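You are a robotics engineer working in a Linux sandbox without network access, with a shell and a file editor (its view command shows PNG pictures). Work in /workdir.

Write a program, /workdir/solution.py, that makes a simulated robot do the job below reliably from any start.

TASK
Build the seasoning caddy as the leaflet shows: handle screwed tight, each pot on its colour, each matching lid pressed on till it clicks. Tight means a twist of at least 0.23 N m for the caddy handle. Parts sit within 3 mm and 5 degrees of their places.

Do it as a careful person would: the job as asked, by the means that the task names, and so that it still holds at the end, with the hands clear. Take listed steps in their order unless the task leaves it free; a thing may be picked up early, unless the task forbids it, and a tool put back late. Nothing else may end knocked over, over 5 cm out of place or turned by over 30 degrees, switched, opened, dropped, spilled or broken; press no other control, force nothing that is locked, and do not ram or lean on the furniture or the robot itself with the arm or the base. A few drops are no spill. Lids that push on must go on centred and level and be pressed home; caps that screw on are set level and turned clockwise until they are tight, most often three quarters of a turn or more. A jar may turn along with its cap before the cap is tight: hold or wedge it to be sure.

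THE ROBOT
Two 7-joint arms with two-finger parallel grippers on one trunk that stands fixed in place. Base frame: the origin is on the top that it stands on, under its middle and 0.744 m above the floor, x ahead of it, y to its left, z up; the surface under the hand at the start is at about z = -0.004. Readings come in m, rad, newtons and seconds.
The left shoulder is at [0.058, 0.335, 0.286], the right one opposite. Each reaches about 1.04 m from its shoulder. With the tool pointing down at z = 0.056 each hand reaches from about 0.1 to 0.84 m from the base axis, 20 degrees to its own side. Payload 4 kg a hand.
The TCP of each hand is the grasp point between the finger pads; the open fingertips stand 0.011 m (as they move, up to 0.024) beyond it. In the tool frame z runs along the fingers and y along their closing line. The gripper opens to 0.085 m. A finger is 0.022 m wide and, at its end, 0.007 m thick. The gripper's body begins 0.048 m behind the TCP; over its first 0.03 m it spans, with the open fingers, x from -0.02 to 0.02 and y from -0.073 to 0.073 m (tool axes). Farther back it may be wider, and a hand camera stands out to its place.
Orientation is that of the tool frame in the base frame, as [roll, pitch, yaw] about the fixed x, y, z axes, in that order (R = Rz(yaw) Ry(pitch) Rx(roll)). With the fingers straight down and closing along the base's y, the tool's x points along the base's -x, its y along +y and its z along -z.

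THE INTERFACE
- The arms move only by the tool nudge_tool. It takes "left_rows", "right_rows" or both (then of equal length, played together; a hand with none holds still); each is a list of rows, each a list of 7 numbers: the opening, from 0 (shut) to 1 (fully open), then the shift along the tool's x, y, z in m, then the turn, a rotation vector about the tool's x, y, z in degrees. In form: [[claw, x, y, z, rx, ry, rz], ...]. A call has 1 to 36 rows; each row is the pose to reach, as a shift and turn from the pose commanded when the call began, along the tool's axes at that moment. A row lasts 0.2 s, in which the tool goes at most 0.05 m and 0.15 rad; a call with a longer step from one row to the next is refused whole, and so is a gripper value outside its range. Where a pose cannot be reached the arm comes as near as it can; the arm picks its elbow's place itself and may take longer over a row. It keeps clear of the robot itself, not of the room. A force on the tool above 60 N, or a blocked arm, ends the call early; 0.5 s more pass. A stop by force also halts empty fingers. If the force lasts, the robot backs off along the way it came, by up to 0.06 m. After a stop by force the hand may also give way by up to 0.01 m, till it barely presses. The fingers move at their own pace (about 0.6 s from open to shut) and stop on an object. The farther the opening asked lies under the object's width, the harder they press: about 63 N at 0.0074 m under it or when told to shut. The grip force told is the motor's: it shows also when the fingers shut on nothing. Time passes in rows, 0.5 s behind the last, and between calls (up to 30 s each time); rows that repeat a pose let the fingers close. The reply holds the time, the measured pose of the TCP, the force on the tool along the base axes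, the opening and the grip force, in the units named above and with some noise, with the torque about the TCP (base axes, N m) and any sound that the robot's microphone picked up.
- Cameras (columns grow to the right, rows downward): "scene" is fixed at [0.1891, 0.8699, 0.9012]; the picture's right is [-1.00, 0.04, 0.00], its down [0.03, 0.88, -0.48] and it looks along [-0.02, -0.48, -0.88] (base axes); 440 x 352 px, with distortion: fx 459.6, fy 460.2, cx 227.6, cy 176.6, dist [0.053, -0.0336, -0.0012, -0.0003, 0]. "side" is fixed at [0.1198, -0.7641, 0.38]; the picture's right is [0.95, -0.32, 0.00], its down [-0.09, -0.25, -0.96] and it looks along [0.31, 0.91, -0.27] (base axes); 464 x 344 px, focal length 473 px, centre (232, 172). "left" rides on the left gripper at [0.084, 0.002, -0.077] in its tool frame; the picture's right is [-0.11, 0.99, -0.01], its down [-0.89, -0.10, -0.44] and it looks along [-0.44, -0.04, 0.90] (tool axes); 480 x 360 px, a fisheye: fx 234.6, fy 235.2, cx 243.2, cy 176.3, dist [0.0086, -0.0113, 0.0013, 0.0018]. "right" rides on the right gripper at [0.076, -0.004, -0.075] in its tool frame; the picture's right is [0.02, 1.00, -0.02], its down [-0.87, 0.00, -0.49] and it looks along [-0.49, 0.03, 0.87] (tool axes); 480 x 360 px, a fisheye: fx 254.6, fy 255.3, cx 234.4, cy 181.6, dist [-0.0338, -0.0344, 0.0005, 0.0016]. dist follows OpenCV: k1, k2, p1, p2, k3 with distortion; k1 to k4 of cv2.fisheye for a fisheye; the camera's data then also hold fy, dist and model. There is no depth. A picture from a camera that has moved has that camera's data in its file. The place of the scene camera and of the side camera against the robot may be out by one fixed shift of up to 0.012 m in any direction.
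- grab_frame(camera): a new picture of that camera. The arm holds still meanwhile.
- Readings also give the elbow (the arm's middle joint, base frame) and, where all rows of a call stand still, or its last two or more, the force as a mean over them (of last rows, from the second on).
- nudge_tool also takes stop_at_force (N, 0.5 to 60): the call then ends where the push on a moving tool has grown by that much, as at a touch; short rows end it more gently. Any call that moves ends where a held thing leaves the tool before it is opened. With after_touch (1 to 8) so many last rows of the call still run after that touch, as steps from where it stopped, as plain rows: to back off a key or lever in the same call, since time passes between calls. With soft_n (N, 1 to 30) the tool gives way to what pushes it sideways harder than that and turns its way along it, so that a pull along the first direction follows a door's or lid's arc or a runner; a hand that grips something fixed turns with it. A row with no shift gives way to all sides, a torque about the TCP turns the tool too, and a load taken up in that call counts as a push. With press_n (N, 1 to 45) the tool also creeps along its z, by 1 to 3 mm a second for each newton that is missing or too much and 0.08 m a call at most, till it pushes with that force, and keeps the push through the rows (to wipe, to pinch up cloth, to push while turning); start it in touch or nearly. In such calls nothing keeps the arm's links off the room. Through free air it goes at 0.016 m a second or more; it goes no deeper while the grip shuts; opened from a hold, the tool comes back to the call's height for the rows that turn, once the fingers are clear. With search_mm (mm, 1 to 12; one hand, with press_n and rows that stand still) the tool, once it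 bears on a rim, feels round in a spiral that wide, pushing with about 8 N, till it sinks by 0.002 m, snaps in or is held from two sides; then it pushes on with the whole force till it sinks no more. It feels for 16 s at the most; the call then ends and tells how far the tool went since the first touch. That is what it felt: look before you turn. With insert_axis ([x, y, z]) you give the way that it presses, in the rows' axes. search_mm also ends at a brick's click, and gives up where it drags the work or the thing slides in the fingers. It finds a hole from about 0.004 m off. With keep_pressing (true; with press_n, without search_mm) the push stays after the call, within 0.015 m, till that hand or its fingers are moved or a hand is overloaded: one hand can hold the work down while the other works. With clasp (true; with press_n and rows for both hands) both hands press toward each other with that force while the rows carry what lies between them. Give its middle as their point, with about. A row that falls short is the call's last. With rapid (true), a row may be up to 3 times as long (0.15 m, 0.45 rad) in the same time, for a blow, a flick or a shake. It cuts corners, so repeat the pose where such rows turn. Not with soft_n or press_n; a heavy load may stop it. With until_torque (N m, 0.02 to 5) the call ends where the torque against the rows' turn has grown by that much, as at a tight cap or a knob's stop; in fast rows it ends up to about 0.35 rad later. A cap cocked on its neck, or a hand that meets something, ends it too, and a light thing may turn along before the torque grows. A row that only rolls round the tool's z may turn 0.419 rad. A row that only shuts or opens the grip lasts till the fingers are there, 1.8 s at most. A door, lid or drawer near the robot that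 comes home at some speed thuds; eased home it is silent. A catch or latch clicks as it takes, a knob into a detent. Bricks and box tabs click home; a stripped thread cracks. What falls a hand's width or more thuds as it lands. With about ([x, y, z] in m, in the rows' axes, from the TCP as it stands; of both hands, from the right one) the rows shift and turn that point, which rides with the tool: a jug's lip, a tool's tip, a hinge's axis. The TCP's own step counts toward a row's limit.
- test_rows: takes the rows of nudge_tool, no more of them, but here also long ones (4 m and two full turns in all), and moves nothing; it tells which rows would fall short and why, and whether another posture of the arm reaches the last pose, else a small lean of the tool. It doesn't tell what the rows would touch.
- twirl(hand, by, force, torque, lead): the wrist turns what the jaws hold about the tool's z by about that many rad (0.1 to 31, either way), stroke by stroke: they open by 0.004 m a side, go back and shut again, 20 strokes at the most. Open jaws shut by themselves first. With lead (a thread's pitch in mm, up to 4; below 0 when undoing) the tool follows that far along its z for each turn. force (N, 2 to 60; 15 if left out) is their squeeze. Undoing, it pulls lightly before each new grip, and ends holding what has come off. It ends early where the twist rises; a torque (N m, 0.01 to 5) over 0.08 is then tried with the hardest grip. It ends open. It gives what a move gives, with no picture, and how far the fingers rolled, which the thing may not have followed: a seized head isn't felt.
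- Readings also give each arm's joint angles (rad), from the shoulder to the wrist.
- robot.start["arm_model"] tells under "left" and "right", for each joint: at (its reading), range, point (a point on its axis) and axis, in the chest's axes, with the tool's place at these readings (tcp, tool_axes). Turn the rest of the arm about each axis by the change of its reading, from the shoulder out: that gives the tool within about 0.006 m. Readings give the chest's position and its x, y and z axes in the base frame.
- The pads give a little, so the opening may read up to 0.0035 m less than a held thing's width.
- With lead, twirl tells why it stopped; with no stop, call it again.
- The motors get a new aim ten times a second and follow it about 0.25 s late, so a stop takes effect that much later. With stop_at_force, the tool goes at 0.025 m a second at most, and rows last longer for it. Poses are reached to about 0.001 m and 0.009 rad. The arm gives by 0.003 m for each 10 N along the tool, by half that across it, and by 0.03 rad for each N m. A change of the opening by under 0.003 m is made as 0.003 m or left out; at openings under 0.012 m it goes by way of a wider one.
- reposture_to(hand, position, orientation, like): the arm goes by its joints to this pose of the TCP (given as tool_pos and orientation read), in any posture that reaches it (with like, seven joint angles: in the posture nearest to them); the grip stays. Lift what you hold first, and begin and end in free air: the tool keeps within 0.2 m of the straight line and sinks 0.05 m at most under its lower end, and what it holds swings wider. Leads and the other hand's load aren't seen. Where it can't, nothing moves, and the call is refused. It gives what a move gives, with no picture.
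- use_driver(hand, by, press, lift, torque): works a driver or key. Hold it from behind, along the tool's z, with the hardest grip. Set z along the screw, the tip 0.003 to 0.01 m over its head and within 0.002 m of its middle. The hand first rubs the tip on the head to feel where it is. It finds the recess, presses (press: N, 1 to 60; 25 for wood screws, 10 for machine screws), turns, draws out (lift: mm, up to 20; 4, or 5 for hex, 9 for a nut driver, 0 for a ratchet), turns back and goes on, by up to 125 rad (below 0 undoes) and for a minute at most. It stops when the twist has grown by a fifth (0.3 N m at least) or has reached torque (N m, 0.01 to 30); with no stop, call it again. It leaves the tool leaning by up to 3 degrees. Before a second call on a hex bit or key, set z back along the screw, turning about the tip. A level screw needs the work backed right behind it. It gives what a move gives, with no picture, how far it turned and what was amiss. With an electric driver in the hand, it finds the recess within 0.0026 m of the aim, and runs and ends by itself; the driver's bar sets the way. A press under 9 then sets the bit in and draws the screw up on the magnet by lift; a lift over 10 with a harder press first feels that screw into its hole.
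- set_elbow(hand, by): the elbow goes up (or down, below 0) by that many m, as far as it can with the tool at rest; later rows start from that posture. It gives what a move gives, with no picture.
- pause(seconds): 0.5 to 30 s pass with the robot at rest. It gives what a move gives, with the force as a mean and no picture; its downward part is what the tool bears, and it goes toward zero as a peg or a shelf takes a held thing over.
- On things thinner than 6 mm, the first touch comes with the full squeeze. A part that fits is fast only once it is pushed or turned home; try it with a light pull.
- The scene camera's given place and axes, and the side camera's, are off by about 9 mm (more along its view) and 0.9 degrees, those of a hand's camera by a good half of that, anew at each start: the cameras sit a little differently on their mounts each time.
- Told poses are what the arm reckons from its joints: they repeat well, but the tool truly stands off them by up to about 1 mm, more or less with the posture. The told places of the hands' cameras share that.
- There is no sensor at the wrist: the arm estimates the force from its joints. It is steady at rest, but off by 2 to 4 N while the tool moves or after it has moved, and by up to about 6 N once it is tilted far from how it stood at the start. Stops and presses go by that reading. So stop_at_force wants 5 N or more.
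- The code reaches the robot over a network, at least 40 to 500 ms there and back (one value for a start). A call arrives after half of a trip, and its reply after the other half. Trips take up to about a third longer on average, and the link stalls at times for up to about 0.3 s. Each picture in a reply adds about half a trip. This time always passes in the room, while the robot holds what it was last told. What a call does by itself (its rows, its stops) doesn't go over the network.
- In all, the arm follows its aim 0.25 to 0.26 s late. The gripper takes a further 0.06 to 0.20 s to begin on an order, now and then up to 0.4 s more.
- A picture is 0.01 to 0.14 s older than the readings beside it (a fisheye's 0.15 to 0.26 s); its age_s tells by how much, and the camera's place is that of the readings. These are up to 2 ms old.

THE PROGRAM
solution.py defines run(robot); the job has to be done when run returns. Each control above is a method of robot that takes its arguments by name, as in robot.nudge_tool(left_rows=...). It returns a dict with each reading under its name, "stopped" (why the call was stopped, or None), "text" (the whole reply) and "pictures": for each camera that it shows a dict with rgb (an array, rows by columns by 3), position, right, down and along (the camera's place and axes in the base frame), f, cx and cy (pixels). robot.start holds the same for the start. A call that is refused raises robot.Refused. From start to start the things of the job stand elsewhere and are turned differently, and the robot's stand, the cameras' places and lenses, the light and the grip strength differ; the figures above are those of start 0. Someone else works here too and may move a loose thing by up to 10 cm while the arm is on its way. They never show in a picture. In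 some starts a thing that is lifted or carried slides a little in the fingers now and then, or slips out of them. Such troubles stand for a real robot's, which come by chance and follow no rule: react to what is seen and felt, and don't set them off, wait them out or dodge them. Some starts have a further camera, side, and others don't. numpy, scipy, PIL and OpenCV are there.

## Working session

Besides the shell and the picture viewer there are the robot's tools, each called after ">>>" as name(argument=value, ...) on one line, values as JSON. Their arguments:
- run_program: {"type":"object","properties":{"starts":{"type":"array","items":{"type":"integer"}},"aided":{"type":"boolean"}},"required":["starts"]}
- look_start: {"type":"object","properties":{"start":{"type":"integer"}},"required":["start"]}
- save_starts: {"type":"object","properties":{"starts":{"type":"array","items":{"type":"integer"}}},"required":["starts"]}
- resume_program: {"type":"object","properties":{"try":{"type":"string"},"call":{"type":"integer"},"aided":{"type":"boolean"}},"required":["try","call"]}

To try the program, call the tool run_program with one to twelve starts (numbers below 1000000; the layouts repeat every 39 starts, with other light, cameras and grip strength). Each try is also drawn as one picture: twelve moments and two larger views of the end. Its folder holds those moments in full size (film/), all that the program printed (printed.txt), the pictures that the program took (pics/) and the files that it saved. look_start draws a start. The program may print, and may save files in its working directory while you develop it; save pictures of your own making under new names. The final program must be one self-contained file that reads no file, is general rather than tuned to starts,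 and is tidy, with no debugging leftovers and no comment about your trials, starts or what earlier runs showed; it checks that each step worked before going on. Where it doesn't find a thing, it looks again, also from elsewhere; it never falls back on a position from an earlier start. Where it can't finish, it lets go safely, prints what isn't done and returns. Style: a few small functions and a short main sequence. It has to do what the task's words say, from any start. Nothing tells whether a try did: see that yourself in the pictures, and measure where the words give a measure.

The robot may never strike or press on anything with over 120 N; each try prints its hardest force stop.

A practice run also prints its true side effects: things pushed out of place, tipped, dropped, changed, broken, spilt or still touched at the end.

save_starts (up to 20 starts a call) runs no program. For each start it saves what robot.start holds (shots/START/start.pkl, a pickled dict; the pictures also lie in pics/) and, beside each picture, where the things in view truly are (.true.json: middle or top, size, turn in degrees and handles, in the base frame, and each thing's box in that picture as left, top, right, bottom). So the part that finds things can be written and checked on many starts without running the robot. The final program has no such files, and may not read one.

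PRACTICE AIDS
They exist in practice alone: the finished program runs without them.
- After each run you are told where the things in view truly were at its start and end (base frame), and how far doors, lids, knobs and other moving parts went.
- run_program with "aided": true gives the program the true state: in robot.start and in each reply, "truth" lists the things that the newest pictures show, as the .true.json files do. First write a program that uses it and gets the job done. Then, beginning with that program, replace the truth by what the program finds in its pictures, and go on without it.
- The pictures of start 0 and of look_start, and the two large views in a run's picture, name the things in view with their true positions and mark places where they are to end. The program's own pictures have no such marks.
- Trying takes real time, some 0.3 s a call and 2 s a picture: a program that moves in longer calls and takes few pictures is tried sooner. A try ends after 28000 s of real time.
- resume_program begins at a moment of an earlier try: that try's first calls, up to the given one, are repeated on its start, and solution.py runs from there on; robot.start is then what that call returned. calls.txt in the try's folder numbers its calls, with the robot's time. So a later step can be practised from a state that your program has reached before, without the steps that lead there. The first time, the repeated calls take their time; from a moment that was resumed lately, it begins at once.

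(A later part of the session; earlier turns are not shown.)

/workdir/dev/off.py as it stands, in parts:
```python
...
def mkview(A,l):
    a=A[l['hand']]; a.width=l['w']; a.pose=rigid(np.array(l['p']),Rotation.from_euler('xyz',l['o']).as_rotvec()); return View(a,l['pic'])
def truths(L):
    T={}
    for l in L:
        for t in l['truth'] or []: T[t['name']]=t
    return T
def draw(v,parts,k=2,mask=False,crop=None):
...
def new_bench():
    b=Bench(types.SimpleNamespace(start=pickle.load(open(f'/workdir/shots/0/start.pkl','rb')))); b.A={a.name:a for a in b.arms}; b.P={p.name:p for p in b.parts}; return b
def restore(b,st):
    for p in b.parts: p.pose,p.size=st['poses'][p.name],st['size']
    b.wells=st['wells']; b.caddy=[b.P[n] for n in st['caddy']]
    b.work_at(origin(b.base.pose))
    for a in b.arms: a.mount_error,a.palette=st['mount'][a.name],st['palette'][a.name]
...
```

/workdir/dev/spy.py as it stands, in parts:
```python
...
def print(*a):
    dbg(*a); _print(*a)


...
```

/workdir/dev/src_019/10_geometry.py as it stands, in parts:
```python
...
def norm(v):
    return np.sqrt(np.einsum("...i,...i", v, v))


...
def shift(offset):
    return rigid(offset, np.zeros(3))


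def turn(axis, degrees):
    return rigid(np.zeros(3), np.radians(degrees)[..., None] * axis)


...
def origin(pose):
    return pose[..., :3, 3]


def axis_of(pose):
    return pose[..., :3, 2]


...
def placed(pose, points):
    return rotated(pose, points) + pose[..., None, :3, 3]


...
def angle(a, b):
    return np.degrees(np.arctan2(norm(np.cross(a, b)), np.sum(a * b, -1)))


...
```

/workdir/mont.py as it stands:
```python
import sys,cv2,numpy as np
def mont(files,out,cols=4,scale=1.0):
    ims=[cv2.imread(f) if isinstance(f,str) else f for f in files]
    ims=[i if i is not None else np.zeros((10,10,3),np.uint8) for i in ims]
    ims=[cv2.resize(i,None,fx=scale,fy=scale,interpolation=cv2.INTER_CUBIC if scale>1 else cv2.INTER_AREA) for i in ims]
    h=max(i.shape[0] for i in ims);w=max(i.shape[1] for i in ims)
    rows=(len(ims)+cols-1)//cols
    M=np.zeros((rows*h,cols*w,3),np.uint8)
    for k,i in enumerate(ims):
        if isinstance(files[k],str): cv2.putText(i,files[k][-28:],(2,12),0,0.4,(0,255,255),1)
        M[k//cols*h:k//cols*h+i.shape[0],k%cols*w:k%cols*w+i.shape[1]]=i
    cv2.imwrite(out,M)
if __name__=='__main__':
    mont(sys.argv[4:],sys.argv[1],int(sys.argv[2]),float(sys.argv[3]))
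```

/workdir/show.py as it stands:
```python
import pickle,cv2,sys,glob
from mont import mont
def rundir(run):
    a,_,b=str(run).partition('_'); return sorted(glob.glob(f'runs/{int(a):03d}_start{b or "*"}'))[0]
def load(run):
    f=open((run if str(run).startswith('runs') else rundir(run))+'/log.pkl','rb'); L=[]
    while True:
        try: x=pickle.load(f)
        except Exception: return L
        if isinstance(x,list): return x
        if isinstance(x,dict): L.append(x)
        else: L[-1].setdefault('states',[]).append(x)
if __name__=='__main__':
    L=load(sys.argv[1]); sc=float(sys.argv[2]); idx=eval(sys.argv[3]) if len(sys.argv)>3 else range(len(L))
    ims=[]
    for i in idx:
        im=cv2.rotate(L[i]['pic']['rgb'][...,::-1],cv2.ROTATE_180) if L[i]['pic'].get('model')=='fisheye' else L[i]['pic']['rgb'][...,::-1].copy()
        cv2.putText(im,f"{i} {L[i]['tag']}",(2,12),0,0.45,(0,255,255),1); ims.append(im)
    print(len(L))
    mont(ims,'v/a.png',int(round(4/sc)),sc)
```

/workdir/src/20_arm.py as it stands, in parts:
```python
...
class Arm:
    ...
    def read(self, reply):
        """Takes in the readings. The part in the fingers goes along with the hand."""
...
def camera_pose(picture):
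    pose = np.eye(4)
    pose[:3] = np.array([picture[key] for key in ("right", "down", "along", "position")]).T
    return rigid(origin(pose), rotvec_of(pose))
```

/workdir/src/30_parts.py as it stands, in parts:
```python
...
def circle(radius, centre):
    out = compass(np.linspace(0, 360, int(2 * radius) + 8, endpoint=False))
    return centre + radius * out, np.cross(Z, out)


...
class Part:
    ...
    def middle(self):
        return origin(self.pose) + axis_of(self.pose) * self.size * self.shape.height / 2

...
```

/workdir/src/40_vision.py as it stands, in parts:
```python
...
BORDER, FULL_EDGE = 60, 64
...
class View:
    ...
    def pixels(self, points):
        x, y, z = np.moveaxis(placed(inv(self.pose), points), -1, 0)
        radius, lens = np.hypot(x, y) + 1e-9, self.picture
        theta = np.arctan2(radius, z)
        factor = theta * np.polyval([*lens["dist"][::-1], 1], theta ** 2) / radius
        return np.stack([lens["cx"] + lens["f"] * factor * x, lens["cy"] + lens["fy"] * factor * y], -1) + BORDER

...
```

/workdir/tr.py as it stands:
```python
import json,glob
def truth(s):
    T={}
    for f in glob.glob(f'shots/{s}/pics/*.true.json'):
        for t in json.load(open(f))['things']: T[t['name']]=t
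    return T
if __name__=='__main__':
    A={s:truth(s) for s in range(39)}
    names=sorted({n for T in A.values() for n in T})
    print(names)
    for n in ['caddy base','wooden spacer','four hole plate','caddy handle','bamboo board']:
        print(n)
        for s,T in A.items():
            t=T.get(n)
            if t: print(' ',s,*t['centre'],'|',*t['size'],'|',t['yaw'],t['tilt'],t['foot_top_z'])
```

>>> run_program(starts=[78,79,80,81,82,83,84,85,86,87])

```text
start 78: the program ran to its end; ended at 1508 s after 765 calls; force stops 0; side effects: none; picture: runs/020_start78/film.png
truly, at the start (base frame, m): caddy base middle [0.268, 0.321, 0.05], turned -86.0 degrees; wooden spacer middle [0.151, 0.253, 0.009], turned -83.0 degrees; four hole plate middle [0.339, 0.066, 0.019], turned 99.0 degrees; red seasoning pot middle [0.144, 0.549, 0.035], turned 65.0 degrees; white seasoning pot middle [0.311, 0.448, 0.039], turned -71.0 degrees; green seasoning pot middle [0.383, 0.374, 0.039], turned 28.0 degrees; yellow seasoning pot middle [0.452, 0.288, 0.033], turned 168.0 degrees; caddy handle middle [0.19, 0.144, 0.015], turned 135.0 degrees; red pot lid middle [0.138, 0.062, 0.011], turned -79.0 degrees; white pot lid middle [0.251, 0.506, 0.022], turned -113.0 degrees; green pot lid middle [0.311, 0.185, 0.022], turned 15.0 degrees; yellow pot lid middle [0.384, 0.655, 0.022], turned -168.0 degrees; caddy leaflet middle [0.583, -0.125, 0.125], turned -90.0 degrees; bamboo board middle [0.301, 0.323, 0.001], turned -86.0 degrees; tea towel middle [0.302, -0.26, 0.016], its own corners [[0.331, -0.175, 0.006], [0.414, -0.298, 0.003], [0.282, -0.289, 0.044], [0.235, -0.159, -0.004]], 27% lying open
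truly, at the end (base frame, m): caddy base middle [0.266, 0.324, 0.05], turned -90.0 degrees; wooden spacer middle [0.266, 0.323, 0.039], turned -115.0 degrees; four hole plate middle [0.266, 0.323, 0.065], turned 90.0 degrees; red seasoning pot middle [0.228, 0.362, 0.054], turned 51.0 degrees; white seasoning pot middle [0.228, 0.286, 0.054], turned 141.0 degrees; green seasoning pot middle [0.302, 0.286, 0.054], turned -61.0 degrees; yellow seasoning pot middle [0.303, 0.361, 0.054], turned 11.0 degrees; caddy handle middle [0.266, 0.324, 0.116], turned -111.0 degrees; red pot lid middle [0.228, 0.362, 0.095], turned -45.0 degrees; white pot lid middle [0.228, 0.286, 0.095], turned -112.0 degrees; green pot lid middle [0.302, 0.286, 0.095], turned 46.0 degrees; yellow pot lid middle [0.303, 0.361, 0.095], turned 144.0 degrees; bamboo board middle [0.302, 0.323, 0.001], turned -86.0 degrees
The red pot: it has been moved.
The caddy is built.
real 1894 cpu 87 MB 260

start 79: the program ran to its end; ended at 1882 s after 926 calls; force stops 0; side effects: none; picture: runs/020_start79/film.png
truly, at the start (base frame, m): caddy base middle [0.336, 0.211, 0.042], turned -74.0 degrees; wooden spacer middle [0.277, -0.011, 0.015], turned 46.0 degrees; four hole plate middle [0.426, -0.046, 0.014], turned 5.0 degrees; yellow seasoning pot middle [0.483, 0.116, 0.032], turned 81.0 degrees; white seasoning pot middle [0.382, 0.554, 0.021], turned -134.0 degrees; green seasoning pot middle [0.481, 0.368, 0.032], turned 35.0 degrees; red seasoning pot middle [0.212, 0.19, 0.021], turned -122.0 degrees; caddy handle middle [0.179, -0.025, 0.005], turned 169.0 degrees; yellow pot lid middle [0.399, 0.059, 0.017], turned -22.0 degrees; white pot lid middle [0.216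, 0.323, 0.006], turned -169.0 degrees; green pot lid middle [0.281, 0.504, 0.017], turned 21.0 degrees; red pot lid middle [0.195, -0.108, 0.006], turned -180.0 degrees; bamboo board middle [0.372, 0.193, -0.002], turned -91.0 degrees; yellow t-shirt middle [0.348, 0.76, 0.024], its own corners (two of the hem, then the upper outer ends) [[0.351, 0.681, -0.006], [0.344, 0.753, -0.006], [0.447, 0.807, -0.006], [0.27, 0.706, -0.006]], the middle of its top edge [0.371, 0.843, -0.003], 21% lying open; caddy leaflet middle [0.622, -0.267, 0.118], turned -89.0 degrees
truly, at the end (base frame, m): caddy base middle [0.34, 0.206, 0.042], turned -75.0 degrees; wooden spacer middle [0.339, 0.206, 0.032], turned 138.0 degrees; four hole plate middle [0.339, 0.206, 0.055], turned -75.0 degrees; yellow seasoning pot middle [0.298, 0.23, 0.045], turned 133.0 degrees; white seasoning pot middle [0.316, 0.166, 0.045], turned 168.0 degrees; green seasoning pot middle [0.382, 0.181, 0.045], turned 36.0 degrees; red seasoning pot middle [0.364, 0.246, 0.045], turned -128.0 degrees; caddy handle middle [0.34, 0.206, 0.101], turned 148.0 degrees; yellow pot lid middle [0.298, 0.23, 0.082], turned 23.0 degrees; white pot lid middle [0.316, 0.166, 0.082], turned 34.0 degrees; green pot lid middle [0.382, 0.181, 0.082], turned 53.0 degrees; red pot lid middle [0.364, 0.246, 0.082], turned 145.0 degrees; bamboo board middle [0.374, 0.192, -0.002], turned -91.0 degrees; tea towel middle [0.323, -0.39, 0.013], its own corners [[0.358, -0.308, 0.003], [0.431, -0.437, 0.0], [0.3, -0.417, 0.041], [0.264, -0.284, -0.007]], 27% lying open
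The handle: it is not where it was.
The caddy is built.
real 2178 cpu 87 MB 353

start 80: the program ran to its end; ended at 2188 s after 982 calls; force stops 0; side effects: none; picture: runs/020_start80/film.png
truly, at the start (base frame, m): caddy base middle [0.336, -0.255, 0.047], turned -85.0 degrees; wooden spacer middle [0.231, -0.446, 0.009], turned -11.0 degrees; four hole plate middle [0.444, -0.493, 0.019], turned 105.0 degrees; yellow seasoning pot middle [0.469, -0.337, 0.036], turned -63.0 degrees; white seasoning pot middle [0.409, 0.103, 0.025], turned -166.0 degrees; red seasoning pot middle [0.47, -0.071, 0.036], turned 49.0 degrees; green seasoning pot middle [0.229, -0.069, 0.036], turned 117.0 degrees; caddy handle middle [0.211, -0.269, 0.014], turned -113.0 degrees; yellow pot lid middle [0.234, 0.116, 0.01], turned 158.0 degrees; white pot lid middle [0.185, -0.165, 0.01], turned 109.0 degrees; red pot lid middle [0.34, -0.629, 0.01], turned -10.0 degrees; green pot lid middle [0.476, -0.163, 0.021], turned 95.0 degrees; caddy leaflet middle [0.672, -0.688, 0.126], turned -81.0 degrees; bamboo board middle [0.37, -0.252, 0.002], turned -85.0 degrees; tea towel middle [0.385, -0.828, 0.017], its own corners [[0.41, -0.742, 0.007], [0.498, -0.862, 0.004], [0.366, -0.858, 0.045], [0.314, -0.73, -0.003]], 27% lying open; yellow t-shirt middle [0.269, 0.316, 0.028], its own corners (two of the hem, then the upper outer ends) [[0.282, 0.238, -0.002], [0.266, 0.309, -0.002], [0.361, 0.376, -0.003], [0.198, 0.253, -0.003]], the middle of its top edge [0.282, 0.402, 0.001], 21% lying open
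truly, at the end (base frame, m): caddy base middle [0.338, -0.256, 0.047], turned -82.0 degrees; wooden spacer middle [0.338, -0.256, 0.036], turned 105.0 degrees; four hole plate middle [0.338, -0.256, 0.06], turned -172.0 degrees; yellow seasoning pot middle [0.3, -0.228, 0.049], turned -72.0 degrees; white seasoning pot middle [0.31, -0.294, 0.049], turned -19.0 degrees; red seasoning pot middle [0.377, -0.285, 0.049], turned 27.0 degrees; green seasoning pot middle [0.366, -0.218, 0.049], turned -93.0 degrees; caddy handle middle [0.338, -0.256, 0.105], turned 159.0 degrees; yellow pot lid middle [0.3, -0.228, 0.086], turned -176.0 degrees; white pot lid middle [0.31, -0.294, 0.086], turned 72.0 degrees; red pot lid middle [0.377, -0.285, 0.086], turned 173.0 degrees; green pot lid middle [0.366, -0.218, 0.086], turned -155.0 degrees; bamboo board middle [0.372, -0.252, 0.002], turned -85.0 degrees
The yellow lid: the left arm stopped short.
The yellow lid: the left arm stopped short.
The yellow lid: the left arm stopped short.
The caddy is built.
real 2464 cpu 79 MB 261

start 81: the program ran to its end; ended at 1535 s after 790 calls; force stops 0; side effects: none; picture: runs/020_start81/film.png
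truly, at the start (base frame, m): caddy base middle [0.344, 0.323, 0.051], turned -87.0 degrees; wooden spacer middle [0.283, 0.147, 0.021], turned -101.0 degrees; four hole plate middle [0.407, 0.051, 0.02], turned -178.0 degrees; yellow seasoning pot middle [0.321, 0.691, 0.033], turned 27.0 degrees; white seasoning pot middle [0.475, 0.558, 0.039], turned -78.0 degrees; red seasoning pot middle [0.198, 0.537, 0.029], turned -172.0 degrees; green seasoning pot middle [0.478, 0.403, 0.039], turned -93.0 degrees; caddy handle middle [0.183, 0.217, 0.011], turned -116.0 degrees; yellow pot lid middle [0.445, 0.209, 0.022], turned 141.0 degrees; white pot lid middle [0.365, 0.447, 0.022], turned -177.0 degrees; red pot lid middle [0.285, 0.54, 0.022], turned -80.0 degrees; green pot lid middle [0.237, 0.016, 0.022], turned 165.0 degrees; bamboo board middle [0.368, 0.316, 0.002], turned -91.0 degrees; caddy leaflet middle [0.631, -0.14, 0.126], turned -92.0 degrees; yellow t-shirt middle [0.344, 0.885, 0.028], its own corners (two of the hem, then the upper outer ends) [[0.348, 0.805, -0.002], [0.339, 0.878, -0.002], [0.442, 0.933, -0.002], [0.266, 0.83, -0.002]], the middle of its top edge [0.367, 0.968, 0.002], 21% lying open
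truly, at the end (base frame, m): caddy base middle [0.34, 0.321, 0.051], turned -86.0 degrees; wooden spacer middle [0.34, 0.32, 0.039], turned -156.0 degrees; four hole plate middle [0.341, 0.321, 0.065], turned 94.0 degrees; yellow seasoning pot middle [0.301, 0.354, 0.054], turned -118.0 degrees; white seasoning pot middle [0.305, 0.28, 0.054], turned -17.0 degrees; red seasoning pot middle [0.379, 0.286, 0.054], turned 111.0 degrees; green seasoning pot middle [0.374, 0.359, 0.054], turned 32.0 degrees; caddy handle middle [0.34, 0.321, 0.116], turned 49.0 degrees; yellow pot lid middle [0.301, 0.354, 0.095], turned 0.0 degrees; white pot lid middle [0.305, 0.28, 0.095], turned 146.0 degrees; red pot lid middle [0.379, 0.286, 0.095], turned 99.0 degrees; green pot lid middle [0.374, 0.359, 0.095], turned -138.0 degrees; bamboo board middle [0.369, 0.316, 0.002], turned -91.0 degrees; tea towel middle [0.326, -0.266, 0.017], its own corners [[0.361, -0.183, 0.007], [0.434, -0.312, 0.004], [0.303, -0.293, 0.045], [0.266, -0.16, -0.003]], 27% lying open
The plate: the fingers missed it.
The caddy is built.
real 1971 cpu 86 MB 257

start 82: the program ran to its end; ended at 1344 s after 715 calls; force stops 0; side effects: none; picture: runs/020_start82/film.png
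truly, at the start (base frame, m): caddy base middle [0.361, 0.264, 0.044], turned -97.0 degrees; wooden spacer middle [0.205, 0.067, 0.006], turned -67.0 degrees; four hole plate middle [0.421, 0.006, 0.015], turned 174.0 degrees; red seasoning pot middle [0.433, 0.459, 0.033], turned 180.0 degrees; white seasoning pot middle [0.538, 0.396, 0.033], turned 144.0 degrees; green seasoning pot middle [0.331, 0.465, 0.033], turned 66.0 degrees; yellow seasoning pot middle [0.536, 0.497, 0.033], turned 165.0 degrees; caddy handle middle [0.282, 0.095, 0.017], turned 173.0 degrees; red pot lid middle [0.352, 0.572, 0.018], turned -157.0 degrees; white pot lid middle [0.251, 0.417, 0.008], turned 120.0 degrees; green pot lid middle [0.531, 0.327, 0.018], turned 120.0 degrees; yellow pot lid middle [0.432, 0.127, 0.018], turned 46.0 degrees; yellow t-shirt middle [0.413, 0.8, 0.026], its own corners (two of the hem, then the upper outer ends) [[0.41, 0.721, -0.005], [0.408, 0.793, -0.005], [0.515, 0.84, -0.005], [0.331, 0.752, -0.005]], the middle of its top edge [0.443, 0.881, -0.001], 21% lying open; bamboo board middle [0.4, 0.259, -0.001], turned -96.0 degrees; caddy leaflet middle [0.611, -0.248, 0.122], turned -92.0 degrees
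truly, at the end (base frame, m): caddy base middle [0.37, 0.262, 0.044], turned -97.0 degrees; wooden spacer middle [0.37, 0.262, 0.033], turned 29.0 degrees; four hole plate middle [0.37, 0.262, 0.057], turned 83.0 degrees; red seasoning pot middle [0.341, 0.299, 0.047], turned 159.0 degrees; white seasoning pot middle [0.333, 0.233, 0.047], turned 79.0 degrees; green seasoning pot middle [0.399, 0.224, 0.047], turned -134.0 degrees; yellow seasoning pot middle [0.408, 0.291, 0.047], turned 117.0 degrees; caddy handle middle [0.37, 0.262, 0.103], turned 129.0 degrees; red pot lid middle [0.341, 0.299, 0.084], turned 28.0 degrees; white pot lid middle [0.333, 0.233, 0.084], turned -13.0 degrees; green pot lid middle [0.399, 0.224, 0.084], turned 121.0 degrees; yellow pot lid middle [0.408, 0.291, 0.084], turned 129.0 degrees; bamboo board middle [0.402, 0.258, -0.001], turned -96.0 degrees; tea towel middle [0.303, -0.345, 0.014], its own corners [[0.344, -0.266, 0.005], [0.407, -0.4, 0.001], [0.278, -0.371, 0.042], [0.252, -0.235, -0.005]], 27% lying open
The caddy is built.
real 1648 cpu 63 MB 259

start 83: the program ran to its end; ended at 1551 s after 810 calls; force stops 0; side effects: none; picture: runs/020_start83/film.png
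truly, at the start (base frame, m): caddy base middle [0.309, 0.115, 0.047], turned -92.0 degrees; wooden spacer middle [0.158, -0.085, 0.007], turned 131.0 degrees; four hole plate middle [0.394, -0.247, 0.017], turned 30.0 degrees; yellow seasoning pot middle [0.444, -0.008, 0.036], turned 96.0 degrees; white seasoning pot middle [0.454, 0.256, 0.036], turned -19.0 degrees; green seasoning pot middle [0.276, 0.352, 0.036], turned -102.0 degrees; red seasoning pot middle [0.191, 0.102, 0.025], turned -92.0 degrees; caddy handle middle [0.166, -0.111, 0.008], turned -30.0 degrees; yellow pot lid middle [0.365, 0.459, 0.011], turned 26.0 degrees; white pot lid middle [0.226, 0.238, 0.02], turned -108.0 degrees; green pot lid middle [0.485, 0.124, 0.017], turned -70.0 degrees; red pot lid middle [0.186, -0.208, 0.011], turned 61.0 degrees; bamboo board middle [0.347, 0.09, 0.0], turned -92.0 degrees; yellow t-shirt middle [0.335, 0.658, 0.027], its own corners (two of the hem, then the upper outer ends) [[0.337, 0.579, -0.004], [0.331, 0.652, -0.004], [0.435, 0.705, -0.004], [0.256, 0.606, -0.004]], the middle of its top edge [0.36, 0.741, 0.0], 21% lying open
truly, at the end (base frame, m): caddy base middle [0.31, 0.118, 0.047], turned -92.0 degrees; wooden spacer middle [0.309, 0.118, 0.036], turned -23.0 degrees; four hole plate middle [0.309, 0.118, 0.06], turned 88.0 degrees; yellow seasoning pot middle [0.275, 0.154, 0.05], turned -127.0 degrees; white seasoning pot middle [0.274, 0.085, 0.05], turned -105.0 degrees; green seasoning pot middle [0.343, 0.08, 0.05], turned 175.0 degrees; red seasoning pot middle [0.346, 0.15, 0.05], turned -15.0 degrees; caddy handle middle [0.31, 0.118, 0.108], turned -81.0 degrees; yellow pot lid middle [0.275, 0.154, 0.089], turned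 75.0 degrees; white pot lid middle [0.274, 0.085, 0.089], turned -164.0 degrees; green pot lid middle [0.343, 0.08, 0.089], turned -159.0 degrees; red pot lid middle [0.346, 0.15, 0.089], turned 111.0 degrees; bamboo board middle [0.348, 0.091, 0.0], turned -92.0 degrees; yellow t-shirt middle [0.335, 0.658, 0.027], its own corners (two of the hem, then the upper outer ends) [[0.337, 0.579, -0.004], [0.331, 0.652, -0.004], [0.435, 0.705, -0.004], [0.256, 0.606, -0.004]], the middle of its top edge [0.36, 0.741, 0.0], 21% lying open
The caddy is built.
real 1952 cpu 95 MB 260

start 84: the program ran to its end; ended at 1422 s after 766 calls; force stops 0; side effects: none; picture: runs/020_start84/film.png
truly, at the start (base frame, m): caddy base middle [0.324, 0.082, 0.046], turned -89.0 degrees; wooden spacer middle [0.214, 0.216, 0.006], turned 106.0 degrees; four hole plate middle [0.376, -0.235, 0.016], turned 82.0 degrees; yellow seasoning pot middle [0.415, 0.289, 0.035], turned -41.0 degrees; white seasoning pot middle [0.471, 0.36, 0.035], turned -162.0 degrees; green seasoning pot middle [0.457, 0.237, 0.035], turned -49.0 degrees; red seasoning pot middle [0.206, 0.334, 0.024], turned -103.0 degrees; caddy handle middle [0.165, -0.147, 0.007], turned -23.0 degrees; yellow pot lid middle [0.343, 0.432, 0.019], turned 174.0 degrees; white pot lid middle [0.294, 0.293, 0.019], turned -118.0 degrees; green pot lid middle [0.495, 0.093, 0.015], turned -51.0 degrees; red pot lid middle [0.258, -0.273, 0.01], turned -93.0 degrees; bamboo board middle [0.352, 0.094, -0.001], turned -93.0 degrees; yellow t-shirt middle [0.359, 0.66, 0.025], its own corners (two of the hem, then the upper outer ends) [[0.359, 0.581, -0.005], [0.355, 0.654, -0.005], [0.46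, 0.704, -0.006], [0.279, 0.61, -0.006]], the middle of its top edge [0.386, 0.743, -0.002], 21% lying open
truly, at the end (base frame, m): caddy base middle [0.325, 0.082, 0.046], turned -89.0 degrees; wooden spacer middle [0.326, 0.082, 0.035], turned 72.0 degrees; four hole plate middle [0.326, 0.082, 0.06], turned -89.0 degrees; yellow seasoning pot middle [0.288, 0.117, 0.049], turned 177.0 degrees; white seasoning pot middle [0.29, 0.043, 0.049], turned 142.0 degrees; green seasoning pot middle [0.362, 0.047, 0.049], turned -94.0 degrees; red seasoning pot middle [0.36, 0.118, 0.049], turned -45.0 degrees; caddy handle middle [0.325, 0.082, 0.109], turned 91.0 degrees; yellow pot lid middle [0.288, 0.117, 0.089], turned 5.0 degrees; white pot lid middle [0.29, 0.043, 0.089], turned -54.0 degrees; green pot lid middle [0.362, 0.047, 0.089], turned -89.0 degrees; red pot lid middle [0.36, 0.118, 0.089], turned 48.0 degrees; bamboo board middle [0.353, 0.096, -0.001], turned -93.0 degrees; tea towel middle [0.283, -0.487, 0.014], its own corners [[0.322, -0.407, 0.004], [0.389, -0.539, 0.001], [0.259, -0.513, 0.041], [0.229, -0.379, -0.006]], 27% lying open
The caddy is built.
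real 1818 cpu 63 MB 260

start 85: the program ran to its end; ended at 1750 s after 829 calls; force stops 0; side effects: none; picture: runs/020_start85/film.png
truly, at the start (base frame, m): caddy base middle [0.322, -0.269, 0.052], turned -103.0 degrees; wooden spacer middle [0.297, -0.506, 0.022], turned -1.0 degrees; four hole plate middle [0.403, -0.52, 0.021], turned -90.0 degrees; green seasoning pot middle [0.382, 0.108, 0.03], turned -2.0 degrees; white seasoning pot middle [0.244, 0.076, 0.035], turned -136.0 degrees; red seasoning pot middle [0.199, -0.27, 0.03], turned -9.0 degrees; yellow seasoning pot middle [0.259, -0.007, 0.04], turned -27.0 degrees; caddy handle middle [0.227, -0.446, 0.019], turned -95.0 degrees; green pot lid middle [0.498, -0.171, 0.021], turned -30.0 degrees; white pot lid middle [0.455, -0.081, 0.024], turned 39.0 degrees; red pot lid middle [0.221, -0.613, 0.02], turned 133.0 degrees; yellow pot lid middle [0.249, -0.137, 0.024], turned -67.0 degrees; bamboo board middle [0.359, -0.28, 0.004], turned -90.0 degrees; yellow t-shirt middle [0.33, 0.288, 0.03], its own corners (two of the hem, then the upper outer ends) [[0.335, 0.209, 0.0], [0.326, 0.281, 0.0], [0.428, 0.337, -0.001], [0.253, 0.233, -0.001]], the middle of its top edge [0.352, 0.371, 0.003], 21% lying open
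truly, at the end (base frame, m): caddy base middle [0.325, -0.269, 0.052], turned -99.0 degrees; wooden spacer middle [0.325, -0.269, 0.04], turned -104.0 degrees; four hole plate middle [0.325, -0.269, 0.066], turned -9.0 degrees; green seasoning pot middle [0.294, -0.228, 0.055], turned 172.0 degrees; white seasoning pot middle [0.282, -0.3, 0.055], turned 174.0 degrees; red seasoning pot middle [0.356, -0.312, 0.055], turned -60.0 degrees; yellow seasoning pot middle [0.367, -0.239, 0.055], turned -61.0 degrees; caddy handle middle [0.325, -0.269, 0.116], turned -137.0 degrees; green pot lid middle [0.294, -0.228, 0.095], turned -172.0 degrees; white pot lid middle [0.282, -0.3, 0.095], turned 64.0 degrees; red pot lid middle [0.356, -0.312, 0.095], turned -132.0 degrees; yellow pot lid middle [0.367, -0.239, 0.095], turned -173.0 degrees; bamboo board middle [0.362, -0.28, 0.004], turned -90.0 degrees; yellow t-shirt middle [0.33, 0.288, 0.03], its own corners (two of the hem, then the upper outer ends) [[0.335, 0.209, 0.0], [0.326, 0.281, 0.0], [0.428, 0.337, -0.001], [0.253, 0.233, -0.001]], the middle of its top edge [0.352, 0.371, 0.003], 21% lying open
The yellow pot: the left arm stopped short.
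The caddy is built.
real 2070 cpu 67 MB 256

start 86: the program ran to its end; ended at 2011 s after 890 calls; force stops 0; side effects: none; picture: runs/020_start86/film.png
truly, at the start (base frame, m): caddy base middle [0.338, 0.135, 0.047], turned -71.0 degrees; wooden spacer middle [0.208, -0.089, 0.005], turned 93.0 degrees; four hole plate middle [0.413, -0.139, 0.018], turned -118.0 degrees; yellow seasoning pot middle [0.415, 0.428, 0.037], turned 22.0 degrees; white seasoning pot middle [0.352, 0.524, 0.026], turned -41.0 degrees; red seasoning pot middle [0.274, 0.315, 0.037], turned 106.0 degrees; green seasoning pot middle [0.235, 0.532, 0.026], turned 42.0 degrees; caddy handle middle [0.207, 0.007, 0.009], turned -137.0 degrees; yellow pot lid middle [0.282, -0.15, 0.021], turned -52.0 degrees; white pot lid middle [0.167, 0.242, 0.01], turned 145.0 degrees; red pot lid middle [0.252, 0.385, 0.021], turned -34.0 degrees; green pot lid middle [0.47, 0.204, 0.021], turned -22.0 degrees; bamboo board middle [0.349, 0.154, 0.001], turned -85.0 degrees; yellow t-shirt middle [0.273, 0.718, 0.027], its own corners (two of the hem, then the upper outer ends) [[0.284, 0.639, -0.003], [0.27, 0.71, -0.003], [0.367, 0.775, -0.003], [0.201, 0.657, -0.003]], the middle of its top edge [0.288, 0.803, 0.0], 21% lying open
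truly, at the end (base frame, m): caddy base middle [0.34, 0.137, 0.047], turned -70.0 degrees; wooden spacer middle [0.339, 0.138, 0.037], turned 39.0 degrees; four hole plate middle [0.34, 0.137, 0.061], turned -71.0 degrees; yellow seasoning pot middle [0.296, 0.158, 0.05], turned -133.0 degrees; white seasoning pot middle [0.318, 0.094, 0.05], turned 67.0 degrees; red seasoning pot middle [0.384, 0.116, 0.05], turned 82.0 degrees; green seasoning pot middle [0.36, 0.181, 0.05], turned -160.0 degrees; caddy handle middle [0.34, 0.137, 0.109], turned -55.0 degrees; yellow pot lid middle [0.296, 0.158, 0.089], turned 7.0 degrees; white pot lid middle [0.318, 0.094, 0.089], turned 106.0 degrees; red pot lid middle [0.384, 0.116, 0.089], turned -91.0 degrees; green pot lid middle [0.36, 0.181, 0.089], turned 106.0 degrees; bamboo board middle [0.351, 0.152, 0.001], turned -85.0 degrees
The handle: it is not in its place.
The red pot: the fingers missed it.
The caddy is built.
real 2410 cpu 140 MB 273

start 87: the program ran to its end; ended at 1343 s after 728 calls; force stops 0; side effects: none; picture: runs/020_start87/film.png
truly, at the start (base frame, m): caddy base middle [0.336, 0.312, 0.044], turned -97.0 degrees; wooden spacer middle [0.221, 0.234, 0.005], turned 40.0 degrees; four hole plate middle [0.402, 0.032, 0.014], turned 85.0 degrees; yellow seasoning pot middle [0.459, 0.494, 0.033], turned -71.0 degrees; white seasoning pot middle [0.239, 0.559, 0.023], turned -100.0 degrees; green seasoning pot middle [0.355, 0.538, 0.033], turned 152.0 degrees; red seasoning pot middle [0.461, 0.204, 0.033], turned -114.0 degrees; caddy handle middle [0.265, 0.088, 0.016], turned -104.0 degrees; yellow pot lid middle [0.408, 0.149, 0.016], turned -64.0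 degrees; white pot lid middle [0.215, 0.386, 0.006], turned -107.0 degrees; green pot lid middle [0.295, 0.632, 0.016], turned 105.0 degrees; red pot lid middle [0.208, -0.015, 0.006], turned -121.0 degrees; bamboo board middle [0.382, 0.299, -0.004], turned -93.0 degrees; caddy leaflet middle [0.625, -0.148, 0.127], turned -91.0 degrees; tea towel middle [0.311, -0.28, 0.012], its own corners [[0.35, -0.199, 0.002], [0.417, -0.331, -0.001], [0.287, -0.306, 0.039], [0.257, -0.171, -0.008]], 27% lying open
truly, at the end (base frame, m): caddy base middle [0.337, 0.312, 0.044], turned -96.0 degrees; wooden spacer middle [0.336, 0.312, 0.033], turned 53.0 degrees; four hole plate middle [0.337, 0.312, 0.059], turned 173.0 degrees; yellow seasoning pot middle [0.304, 0.352, 0.047], turned 28.0 degrees; white seasoning pot middle [0.297, 0.28, 0.047], turned 83.0 degrees; green seasoning pot middle [0.369, 0.272, 0.047], turned 163.0 degrees; red seasoning pot middle [0.378, 0.345, 0.047], turned -12.0 degrees; caddy handle middle [0.337, 0.312, 0.108], turned 144.0 degrees; yellow pot lid middle [0.304, 0.352, 0.088], turned 143.0 degrees; white pot lid middle [0.297, 0.28, 0.088], turned 70.0 degrees; green pot lid middle [0.369, 0.272, 0.088], turned 104.0 degrees; red pot lid middle [0.378, 0.345, 0.088], turned -172.0 degrees; bamboo board middle [0.384, 0.299, -0.004], turned -93.0 degrees
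The yellow pot: it has been moved.
The caddy is built.
real 1634 cpu 66 MB 259
```

```bash
cd /workdir && for s in 80 85; do echo == $s; grep -B12 'stopped short' runs/020_start$s/dbg.txt | sed -E 's/ F\[[^]]*\] T\[[^]]*\]//' | cut -c1-290 | head -$((s==80?13:13)); done; grep -E 'out of reach|REFUSED' runs/020_start*/dbg.txt | sed -E 's/ F\[[^]]*\] T\[[^]]*\]//; s/approached as far as the arm can//' | cut -c9-250
```

```text
== 80
   #768 pic 129 right
   #769 nudge r 2 t1726 p[0.3017, -0.2847, 0.261] q[-0.05, -0.18, 0.0, 2.2, -0.22, 1.03, 2.41] w0.0853 g0.1  
   #770 repos r 0 t1728 p[0.3768, -0.2005, 0.2595] q[0.39, 0.33, -0.07, 1.66, 0.08, 1.43, 1.76] w0.0853 g0.0  
   #771 nudge r 2 t1730 p[0.3762, -0.1998, 0.2057] q[0.44, 0.44, -0.03, 1.7, 0.1, 1.34, 1.74] w0.0853 g0.1  
   #772 nudge r 1 t1731 p[0.3762, -0.2, 0.206] q[0.44, 0.44, -0.03, 1.7, 0.1, 1.34, 1.74] w0.0853 g0.1  
   #773 pic 130 right
* caddy base pic130 [ 0.3381 -0.2559  0.0466] tilt0.0  0.79
* SEAT red lid pic130 [ 0.3765 -0.2844  0.0865] tilt0.8  0.82 [ 0.4 -0.5  0.5]
   #774 repos l 0 t1737 p[0.1708, 0.2287, 0.3254] q[0.7, -0.39, -0.02, 2.09, -0.0, 1.44, -1.1] w0.0853 g0.1  
   #775 repos l 0 t1742 p[0.0981, 0.243, 0.3255] q[1.18, -0.55, 0.01, 2.15, 0.01, 1.54, 0.21] w0.0853 g0.0  
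   #776 reposture_to REFUSED it found no way there; nothing moved
   #777 nudge l 20 t1747 p[0.0773, 0.2523, 0.3259] q[2.24, -0.66, 0.25, 2.17, 0.15, 1.62, 0.19] w0.0853 g0.0  ["left hand out of reach, approached as far as the arm can: row 11 (row 11: the arm would meet the robot's body; short by 0.003 m and 0.122 rad)"]
The yellow lid: the left arm stopped short.
== 85
   #499 repos l 0 t1099 p[0.2968, 0.2541, 0.3256] q[0.31, -0.14, 0.0, 1.92, 0.0, 1.35, -2.05] w0.0852 g0.1  
   #500 nudge r 2 t1100 p[0.2152, 0.0293, 0.2607] q[1.28, 0.26, -0.05, 1.74, 0.24, 1.18, -0.06] w0.0852 g0.0  
   #501 repos r 0 t1103 p[0.3232, -0.0102, 0.2598] q[0.68, 0.39, -0.03, 1.57, -0.24, 1.33, 0.74] w0.0852 g0.0  
   #502 nudge r 2 t1104 p[0.3229, -0.0101, 0.2075] q[0.65, 0.48, -0.01, 1.64, -0.3, 1.24, 0.84] w0.0852 g0.0  
   #503 nudge r 1 t1105 p[0.3229, -0.0105, 0.2073] q[0.65, 0.48, -0.01, 1.64, -0.3, 1.24, 0.84] w0.0852 g0.1  
   #504 pic 75 right
* refind yellow pot pic75 [ 0.2584 -0.0057  0.0407] tilt0.0  0.33
* SOUGHT yellow pot pic75 [ 0.2631 -0.0077  0.0385] tilt0.0  0.69
PLAN yellow pot right 2.2 0.0 0.0 50 True
   #505 repos l 0 t1113 p[0.1427, 0.2168, 0.3265] q[0.91, -0.42, -0.01, 2.1, -0.0, 1.46, -0.22] w0.0852 g0.0  
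   #506 reposture_to REFUSED it found no way there; nothing moved
   #507 nudge l 28 t1120 p[0.0745, 0.2438, 0.3248] q[2.17, -0.63, 0.24, 2.17, 0.14, 1.59, 0.55] w0.0852 g0.2  ["left hand out of reach, approached as far as the arm can: row 22 (row 22: the arm would meet the robot's body; short by 0.003 m and 0.105 rad)"]
The yellow pot: the left arm stopped short.
_start80/dbg.txt:   #776 reposture_to REFUSED it found no way there; nothing moved
_start80/dbg.txt:   #777 nudge l 20 t1747 p[0.0773, 0.2523, 0.3259] q[2.24, -0.66, 0.25, 2.17, 0.15, 1.62, 0.19] w0.0853 g0.0  ["left hand out of reach, : row 11 (row 11: the arm would meet the robot's body; short by 0.003 m and 0.122 rad)"]
_start80/dbg.txt:   #778 reposture_to REFUSED it found no way there; nothing moved
_start80/dbg.txt:   #779 nudge l 11 t1749 p[0.0773, 0.2523, 0.3259] q[2.24, -0.66, 0.25, 2.17, 0.15, 1.62, 0.19] w0.0853 g0.1  ["left hand out of reach, : row 1 (row 1: the arm would meet the robot's body; short by 0.002 m and 0.087 rad)"]
_start80/dbg.txt:   #780 reposture_to REFUSED it found no way there; nothing moved
_start80/dbg.txt:   #781 nudge l 11 t1751 p[0.0773, 0.2523, 0.3259] q[2.24, -0.66, 0.25, 2.17, 0.15, 1.62, 0.19] w0.0853 g0.1  ["left hand out of reach, : row 1 (row 1: the arm would meet the robot's body; short by 0.002 m and 0.087 rad)"]
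_start85/dbg.txt:   #506 reposture_to REFUSED it found no way there; nothing moved
_start85/dbg.txt:   #507 nudge l 28 t1120 p[0.0745, 0.2438, 0.3248] q[2.17, -0.63, 0.24, 2.17, 0.14, 1.59, 0.55] w0.0852 g0.2  ["left hand out of reach, : row 22 (row 22: the arm would meet the robot's body; short by 0.003 m and 0.105 rad)"]
```

```bash
cd /workdir && for s in 79 86; do echo == $s; grep -v '^   #' runs/020_start$s/dbg.txt | grep -E 'handle|LOWER' | cut -c1-120 | head -$((s==79?22:18)); done; grep -h -E '^(STROKE|SQUARING)' runs/020_start*/dbg.txt | grep -v '^STROKE 1[56][0-9] False' | cut -c1-18 | tr '\n' '|'
```

```text
== 79
* survey handle pic24 [0.2126 0.1834 0.0289] tilt15.7  0.47
LOWER [-0.5 -0.  47.9]
LOWER [-0.  -0.3 47.9]
LOWER [-0.3 -0.3  1.2]
LOWER [-0.  -0.4  1.4]
* refind handle pic42 [0.2135 0.1829 0.0291] tilt15.3  0.089
* SOUGHT handle pic42 [0.1164 0.2816 0.0259] tilt24.5  0.3
PLAN handle left 1.9 34.0 10.0 62.7 True
* refind handle pic44 [0.1175 0.28   0.0282] tilt23.2  0.14
PLAN handle left 1.7 32.0 10.0 62.7 True
* refind handle pic46 [0.1177 0.2797 0.0287] tilt22.8  0
* SOUGHT handle pic46 [0.0745 0.2615 0.0131] tilt65.7  0.19
PLAN handle left 9.0 45.0 35.0 62.7 True
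* refind handle pic48 [0.0751 0.2619 0.0133] tilt64.8  0.19
PLAN handle left 8.9 44.0 35.0 62.7 True
The handle: it is not where it was.
* survey handle pic72 [ 0.1795 -0.0265  0.005 ] tilt82.8  0.41
* refind handle pic74 [ 0.1795 -0.0264  0.0049] tilt83.1  0.51
PLAN handle right 5.9 33.0 50.0 62.7 True
* approach handle pic77 [ 0.1796 -0.0263  0.0051] tilt83.6  0.68
* in hand handle pic78 [0.3419 0.1995 0.2243] tilt18.7  0.8 foot moved [-0.2  0.  -0.1] [0.  0.1 0. ]
* in hand handle pic79 [0.3357 0.2106 0.1288] tilt0.2  0.69 foot moved [-0.2  0.   0.9] [0.  0.1 0. ]
== 86
* survey handle pic24 [0.2071 0.0059 0.0092] tilt83.2  0.58
LOWER [-0.2  0.4  0.4]
LOWER [-0.3 -0.8  1.7]
* refind handle pic42 [0.2073 0.0057 0.0092] tilt82.2  0.66
PLAN handle right 7.3 22.0 60.0 62.7 True
* approach handle pic45 [0.2076 0.0059 0.01  ] tilt82.7  0.71
* in hand handle pic46 [0.3349 0.1345 0.2196] tilt9.4  0.61 foot moved [ 7.9  0.  10.7] [-0.  11.8 -0. ]
* in hand handle pic47 [0.3396 0.1363 0.1386] tilt3.0  0.57 foot moved [ 2.4 -0.   2.7] [-0.1  3.  -0.1]
LOWER [0.7 0.1 1.8]
* SEAT handle pic49 [0.3378 0.1358 0.1082] tilt0.3  -0.055 [-0.4 -0.2 -0.3]
The handle: it is not in its place.
* refind handle pic51 [0.3383 0.1379 0.1065] tilt0.0  0.048
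* SOUGHT handle pic51 [0.3108 0.1106 0.1011] tilt34.2  0.19
PLAN handle left 1.0 29.0 5.0 62.7 True
* refind handle pic53 [0.3109 0.1105 0.1009] tilt33.9  0
* SOUGHT handle pic53 [0.3715 0.199  0.0562] tilt150.5  0.39
PLAN handle left 17.2 46.0 17.0 9 False
* refind handle pic55 [0.3714 0.1988 0.0564] tilt150.3  0.34
STROKE 103 True [1|SQUARING|STROKE 129 True [ |STROKE 79 True [ 0|STROKE 30 True [-0|STROKE 147 True [ |STROKE 115 True [ |SQUARING|STROKE 79 True [ 0|SQUARING|STROKE 76 False [ |STROKE 71 True [-0|STROKE 96 True [ 0|STROKE 145 True [1|
```

```bash
cd /workdir && cat > t21.py <<'E'
exec(open('dev/off.py').read())
L=load('19_70'); b=new_bench(); restore(b,L[25]['states'][-1][2] if 'states' in L[25] else L[24]['states'][-1][2]); T=truths(L[:25]); bd=T['bamboo board']; print(bd['centre'],bd['yaw'])
F=shift(np.array(bd['centre']))@turn(Z,bd['yaw']+90)
c=[]
for i,l in enumerate(L):
    if l['hand']=='left':
        P=camera_pose(l['pic']); c.append((angle(placed(F,np.array([[0.05,0.75,0.05]]))[0]-origin(P),axis_of(P)),i))
ims=[]; used=[]
for a,i in sorted(c):
    o=np.array(L[i]['p'])
    if any(norm(o-u)<0.12 for u in used): continue
    used.append(o); v=mkview(b.A,L[i]); im=cv2.resize(v.picture['rgb'][...,::-1],None,fx=1.3,fy=1.3)
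    for x,y,col in((0.05,0.72,(0,0,255)),(0.05,0.78,(0,255,0)),(0.0,0.75,(255,0,0)),(0.1,0.75,(255,255,0))):
        for u in (v.pixels(placed(F,np.array([[x,y,z] for z in np.arange(-0.3,0.3,0.02)])))-BORDER)*1.3: cv2.circle(im,tuple(u.astype(int).tolist()),1,col,-1)
    ims.append(cv2.rotate(im,cv2.ROTATE_180))
    if len(ims)==3: break
L=load('20_86')
for n in(47,48,49):
    k=max(n,49) if n>47 else n; restore(b,L[k]['states'][-1][2]); v=mkview(b.A,L[n]); p=b.P['handle']
    ims.append(cv2.resize(np.hstack([draw(v,q,2,crop=(p.middle(),234))[:,78:-78] for q in([],[p])]),(624,468)))
mont(ims,'v/a.png',3,1)
from tr import truth
print([(s,truth(s)['bamboo board']['centre'][:2],truth(s)['bamboo board']['yaw']) for s in range(39) if 'bamboo board' in truth(s) and truth(s)['caddy base']['centre'][1]<-0.15])
E
python3 t21.py
```

```text
[0.36, 0.124, -0.003] -85.0
[(2, [0.37, -0.252], -85.0), (7, [0.359, -0.28], -90.0), (11, [0.374, -0.23], -85.0), (15, [0.335, -0.175], -92.0), (17, [0.356, -0.169], -86.0), (21, [0.363, -0.166], -89.0), (23, [0.334, -0.23], -92.0), (25, [0.305, -0.342], -95.0), (28, [0.334, -0.184], -84.0), (30, [0.326, -0.263], -90.0), (32, [0.332, -0.295], -86.0), (33, [0.284, -0.229], -91.0), (35, [0.344, -0.256], -87.0), (37, [0.32, -0.285], -84.0), (38, [0.358, -0.282], -90.0)]
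```

View /workdir/v/a.png

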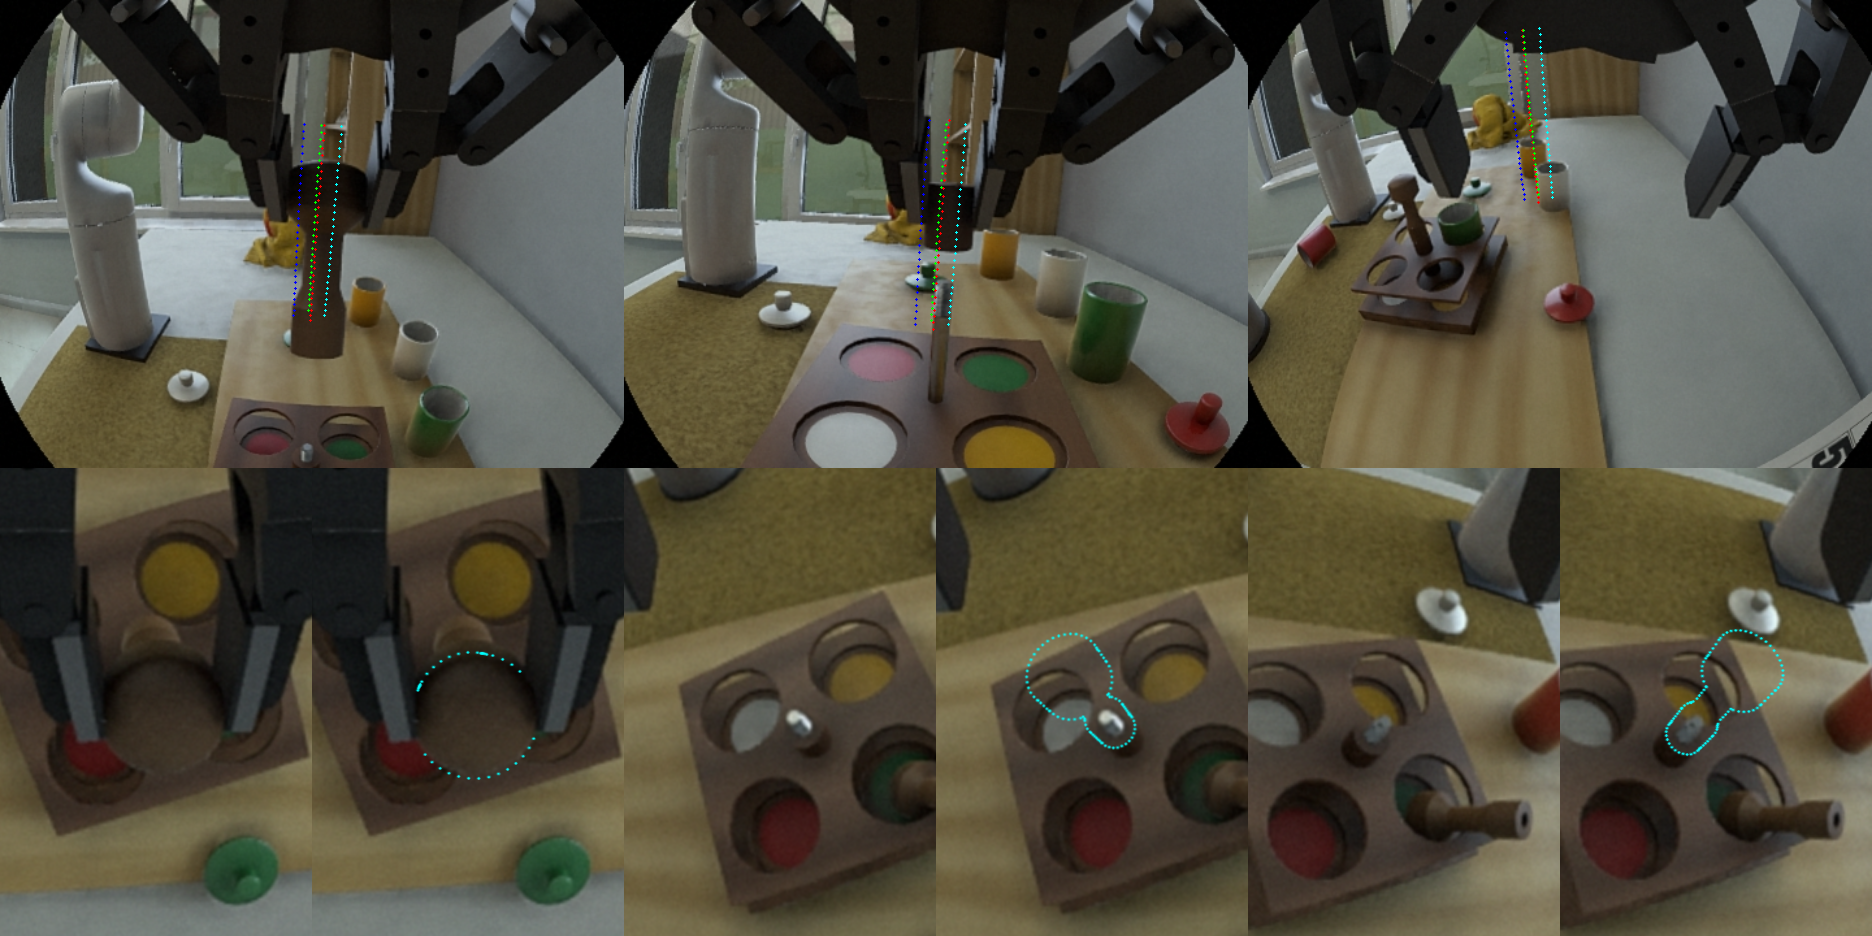

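```bash
cd /workdir && cat > t21.py <<'E'
exec(open('dev/off.py').read())
b=new_bench(); L=load('20_86'); ims=[]
for n in(46,47):
    restore(b,L[n]['states'][0][2]); v=mkview(b.A,L[n]); p=b.P['handle']
    for q in([],[p]): ims.append(cv2.convertScaleAbs(draw(v,q,2,crop=(p.middle(),200)),alpha=1.7))
mont(ims,'v/a.png',4,1)
E
python3 t21.py; for f in runs/01[6-9]_*/dbg.txt runs/020_*/dbg.txt; do grep -E 'in hand (handle|spacer)' $f | python3 -c "
import sys,re
for l in sys.stdin:
    m=re.findall(r'\[([^]]*)\]',l); r=[float(x) for x in m[-1].split()]
    if abs(r[1])>1.5: print('$f'[5:16],re.sub(r' +',' ',l[10:]).strip()[:150])
"; done
```

```text
016_start31 handle pic58 [0.319 0.1282 0.2336] tilt2.8 ERR[-2. 0.2 -0.4] tt1 [0.72] grid -0.0 -0.0 -3.0 foot moved [-0.4 0. -3. ] [ 0. -2.7 0. ]
016_start31 handle pic59 [0.3146 0.129 0.1302] tilt2.9 ERR[-3.4 -0. 0.2] tt2 [0.68] grid 0.001 -0.0 -3.0 foot moved [ 0.7 0. -3.3] [ 0. -2.8 0. ]
018_start23 handle pic236 [ 0.2807 -0.057 0.2369] tilt109.1 ERR[ 1.7 -3. 9.9] tt128 0.61 foot moved [-2.8 0.3 -4.9] [ 0.2 21.1 0.2]
018_start25 handle pic47 [ 0.2702 -0.3398 0.1468] tilt2.8 ERR[ 1.2 -0.8 -0.2] tt3 0.77 foot moved [-1.2 0.1 3.4] [-0. -2.8 0. ]
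018_start37 handle pic46 [ 0.2865 -0.2876 0.2271] tilt2.6 ERR[-0.5 0.4 -0.9] tt1 0.79 foot moved [-1.4 0.1 3.1] [ 0. -2.8 -0.1]
018_start8/ spacer pic33 [0.3669 0.0051 0.2408] tilt81.6 ERR[-1.1 0.1 0.8] tt79 0.64 foot moved [-1.2 -0. 0.6] [-0. 6. 0.1]
019_start68 spacer pic107 [0.3009 0.1487 0.1273] tilt2.8 ERR[-0.1 1.7 0.3] tt3 0.96 foot moved [-0.5 0.2 0.3] [-0.1 -2.9 0.1]
020_start86 handle pic46 [0.3349 0.1345 0.2196] tilt9.4 0.61 foot moved [ 7.9 0. 10.7] [-0. 11.8 -0. ]
020_start86 handle pic47 [0.3396 0.1363 0.1386] tilt3.0 0.57 foot moved [ 2.4 -0. 2.7] [-0.1 3. -0.1]
```

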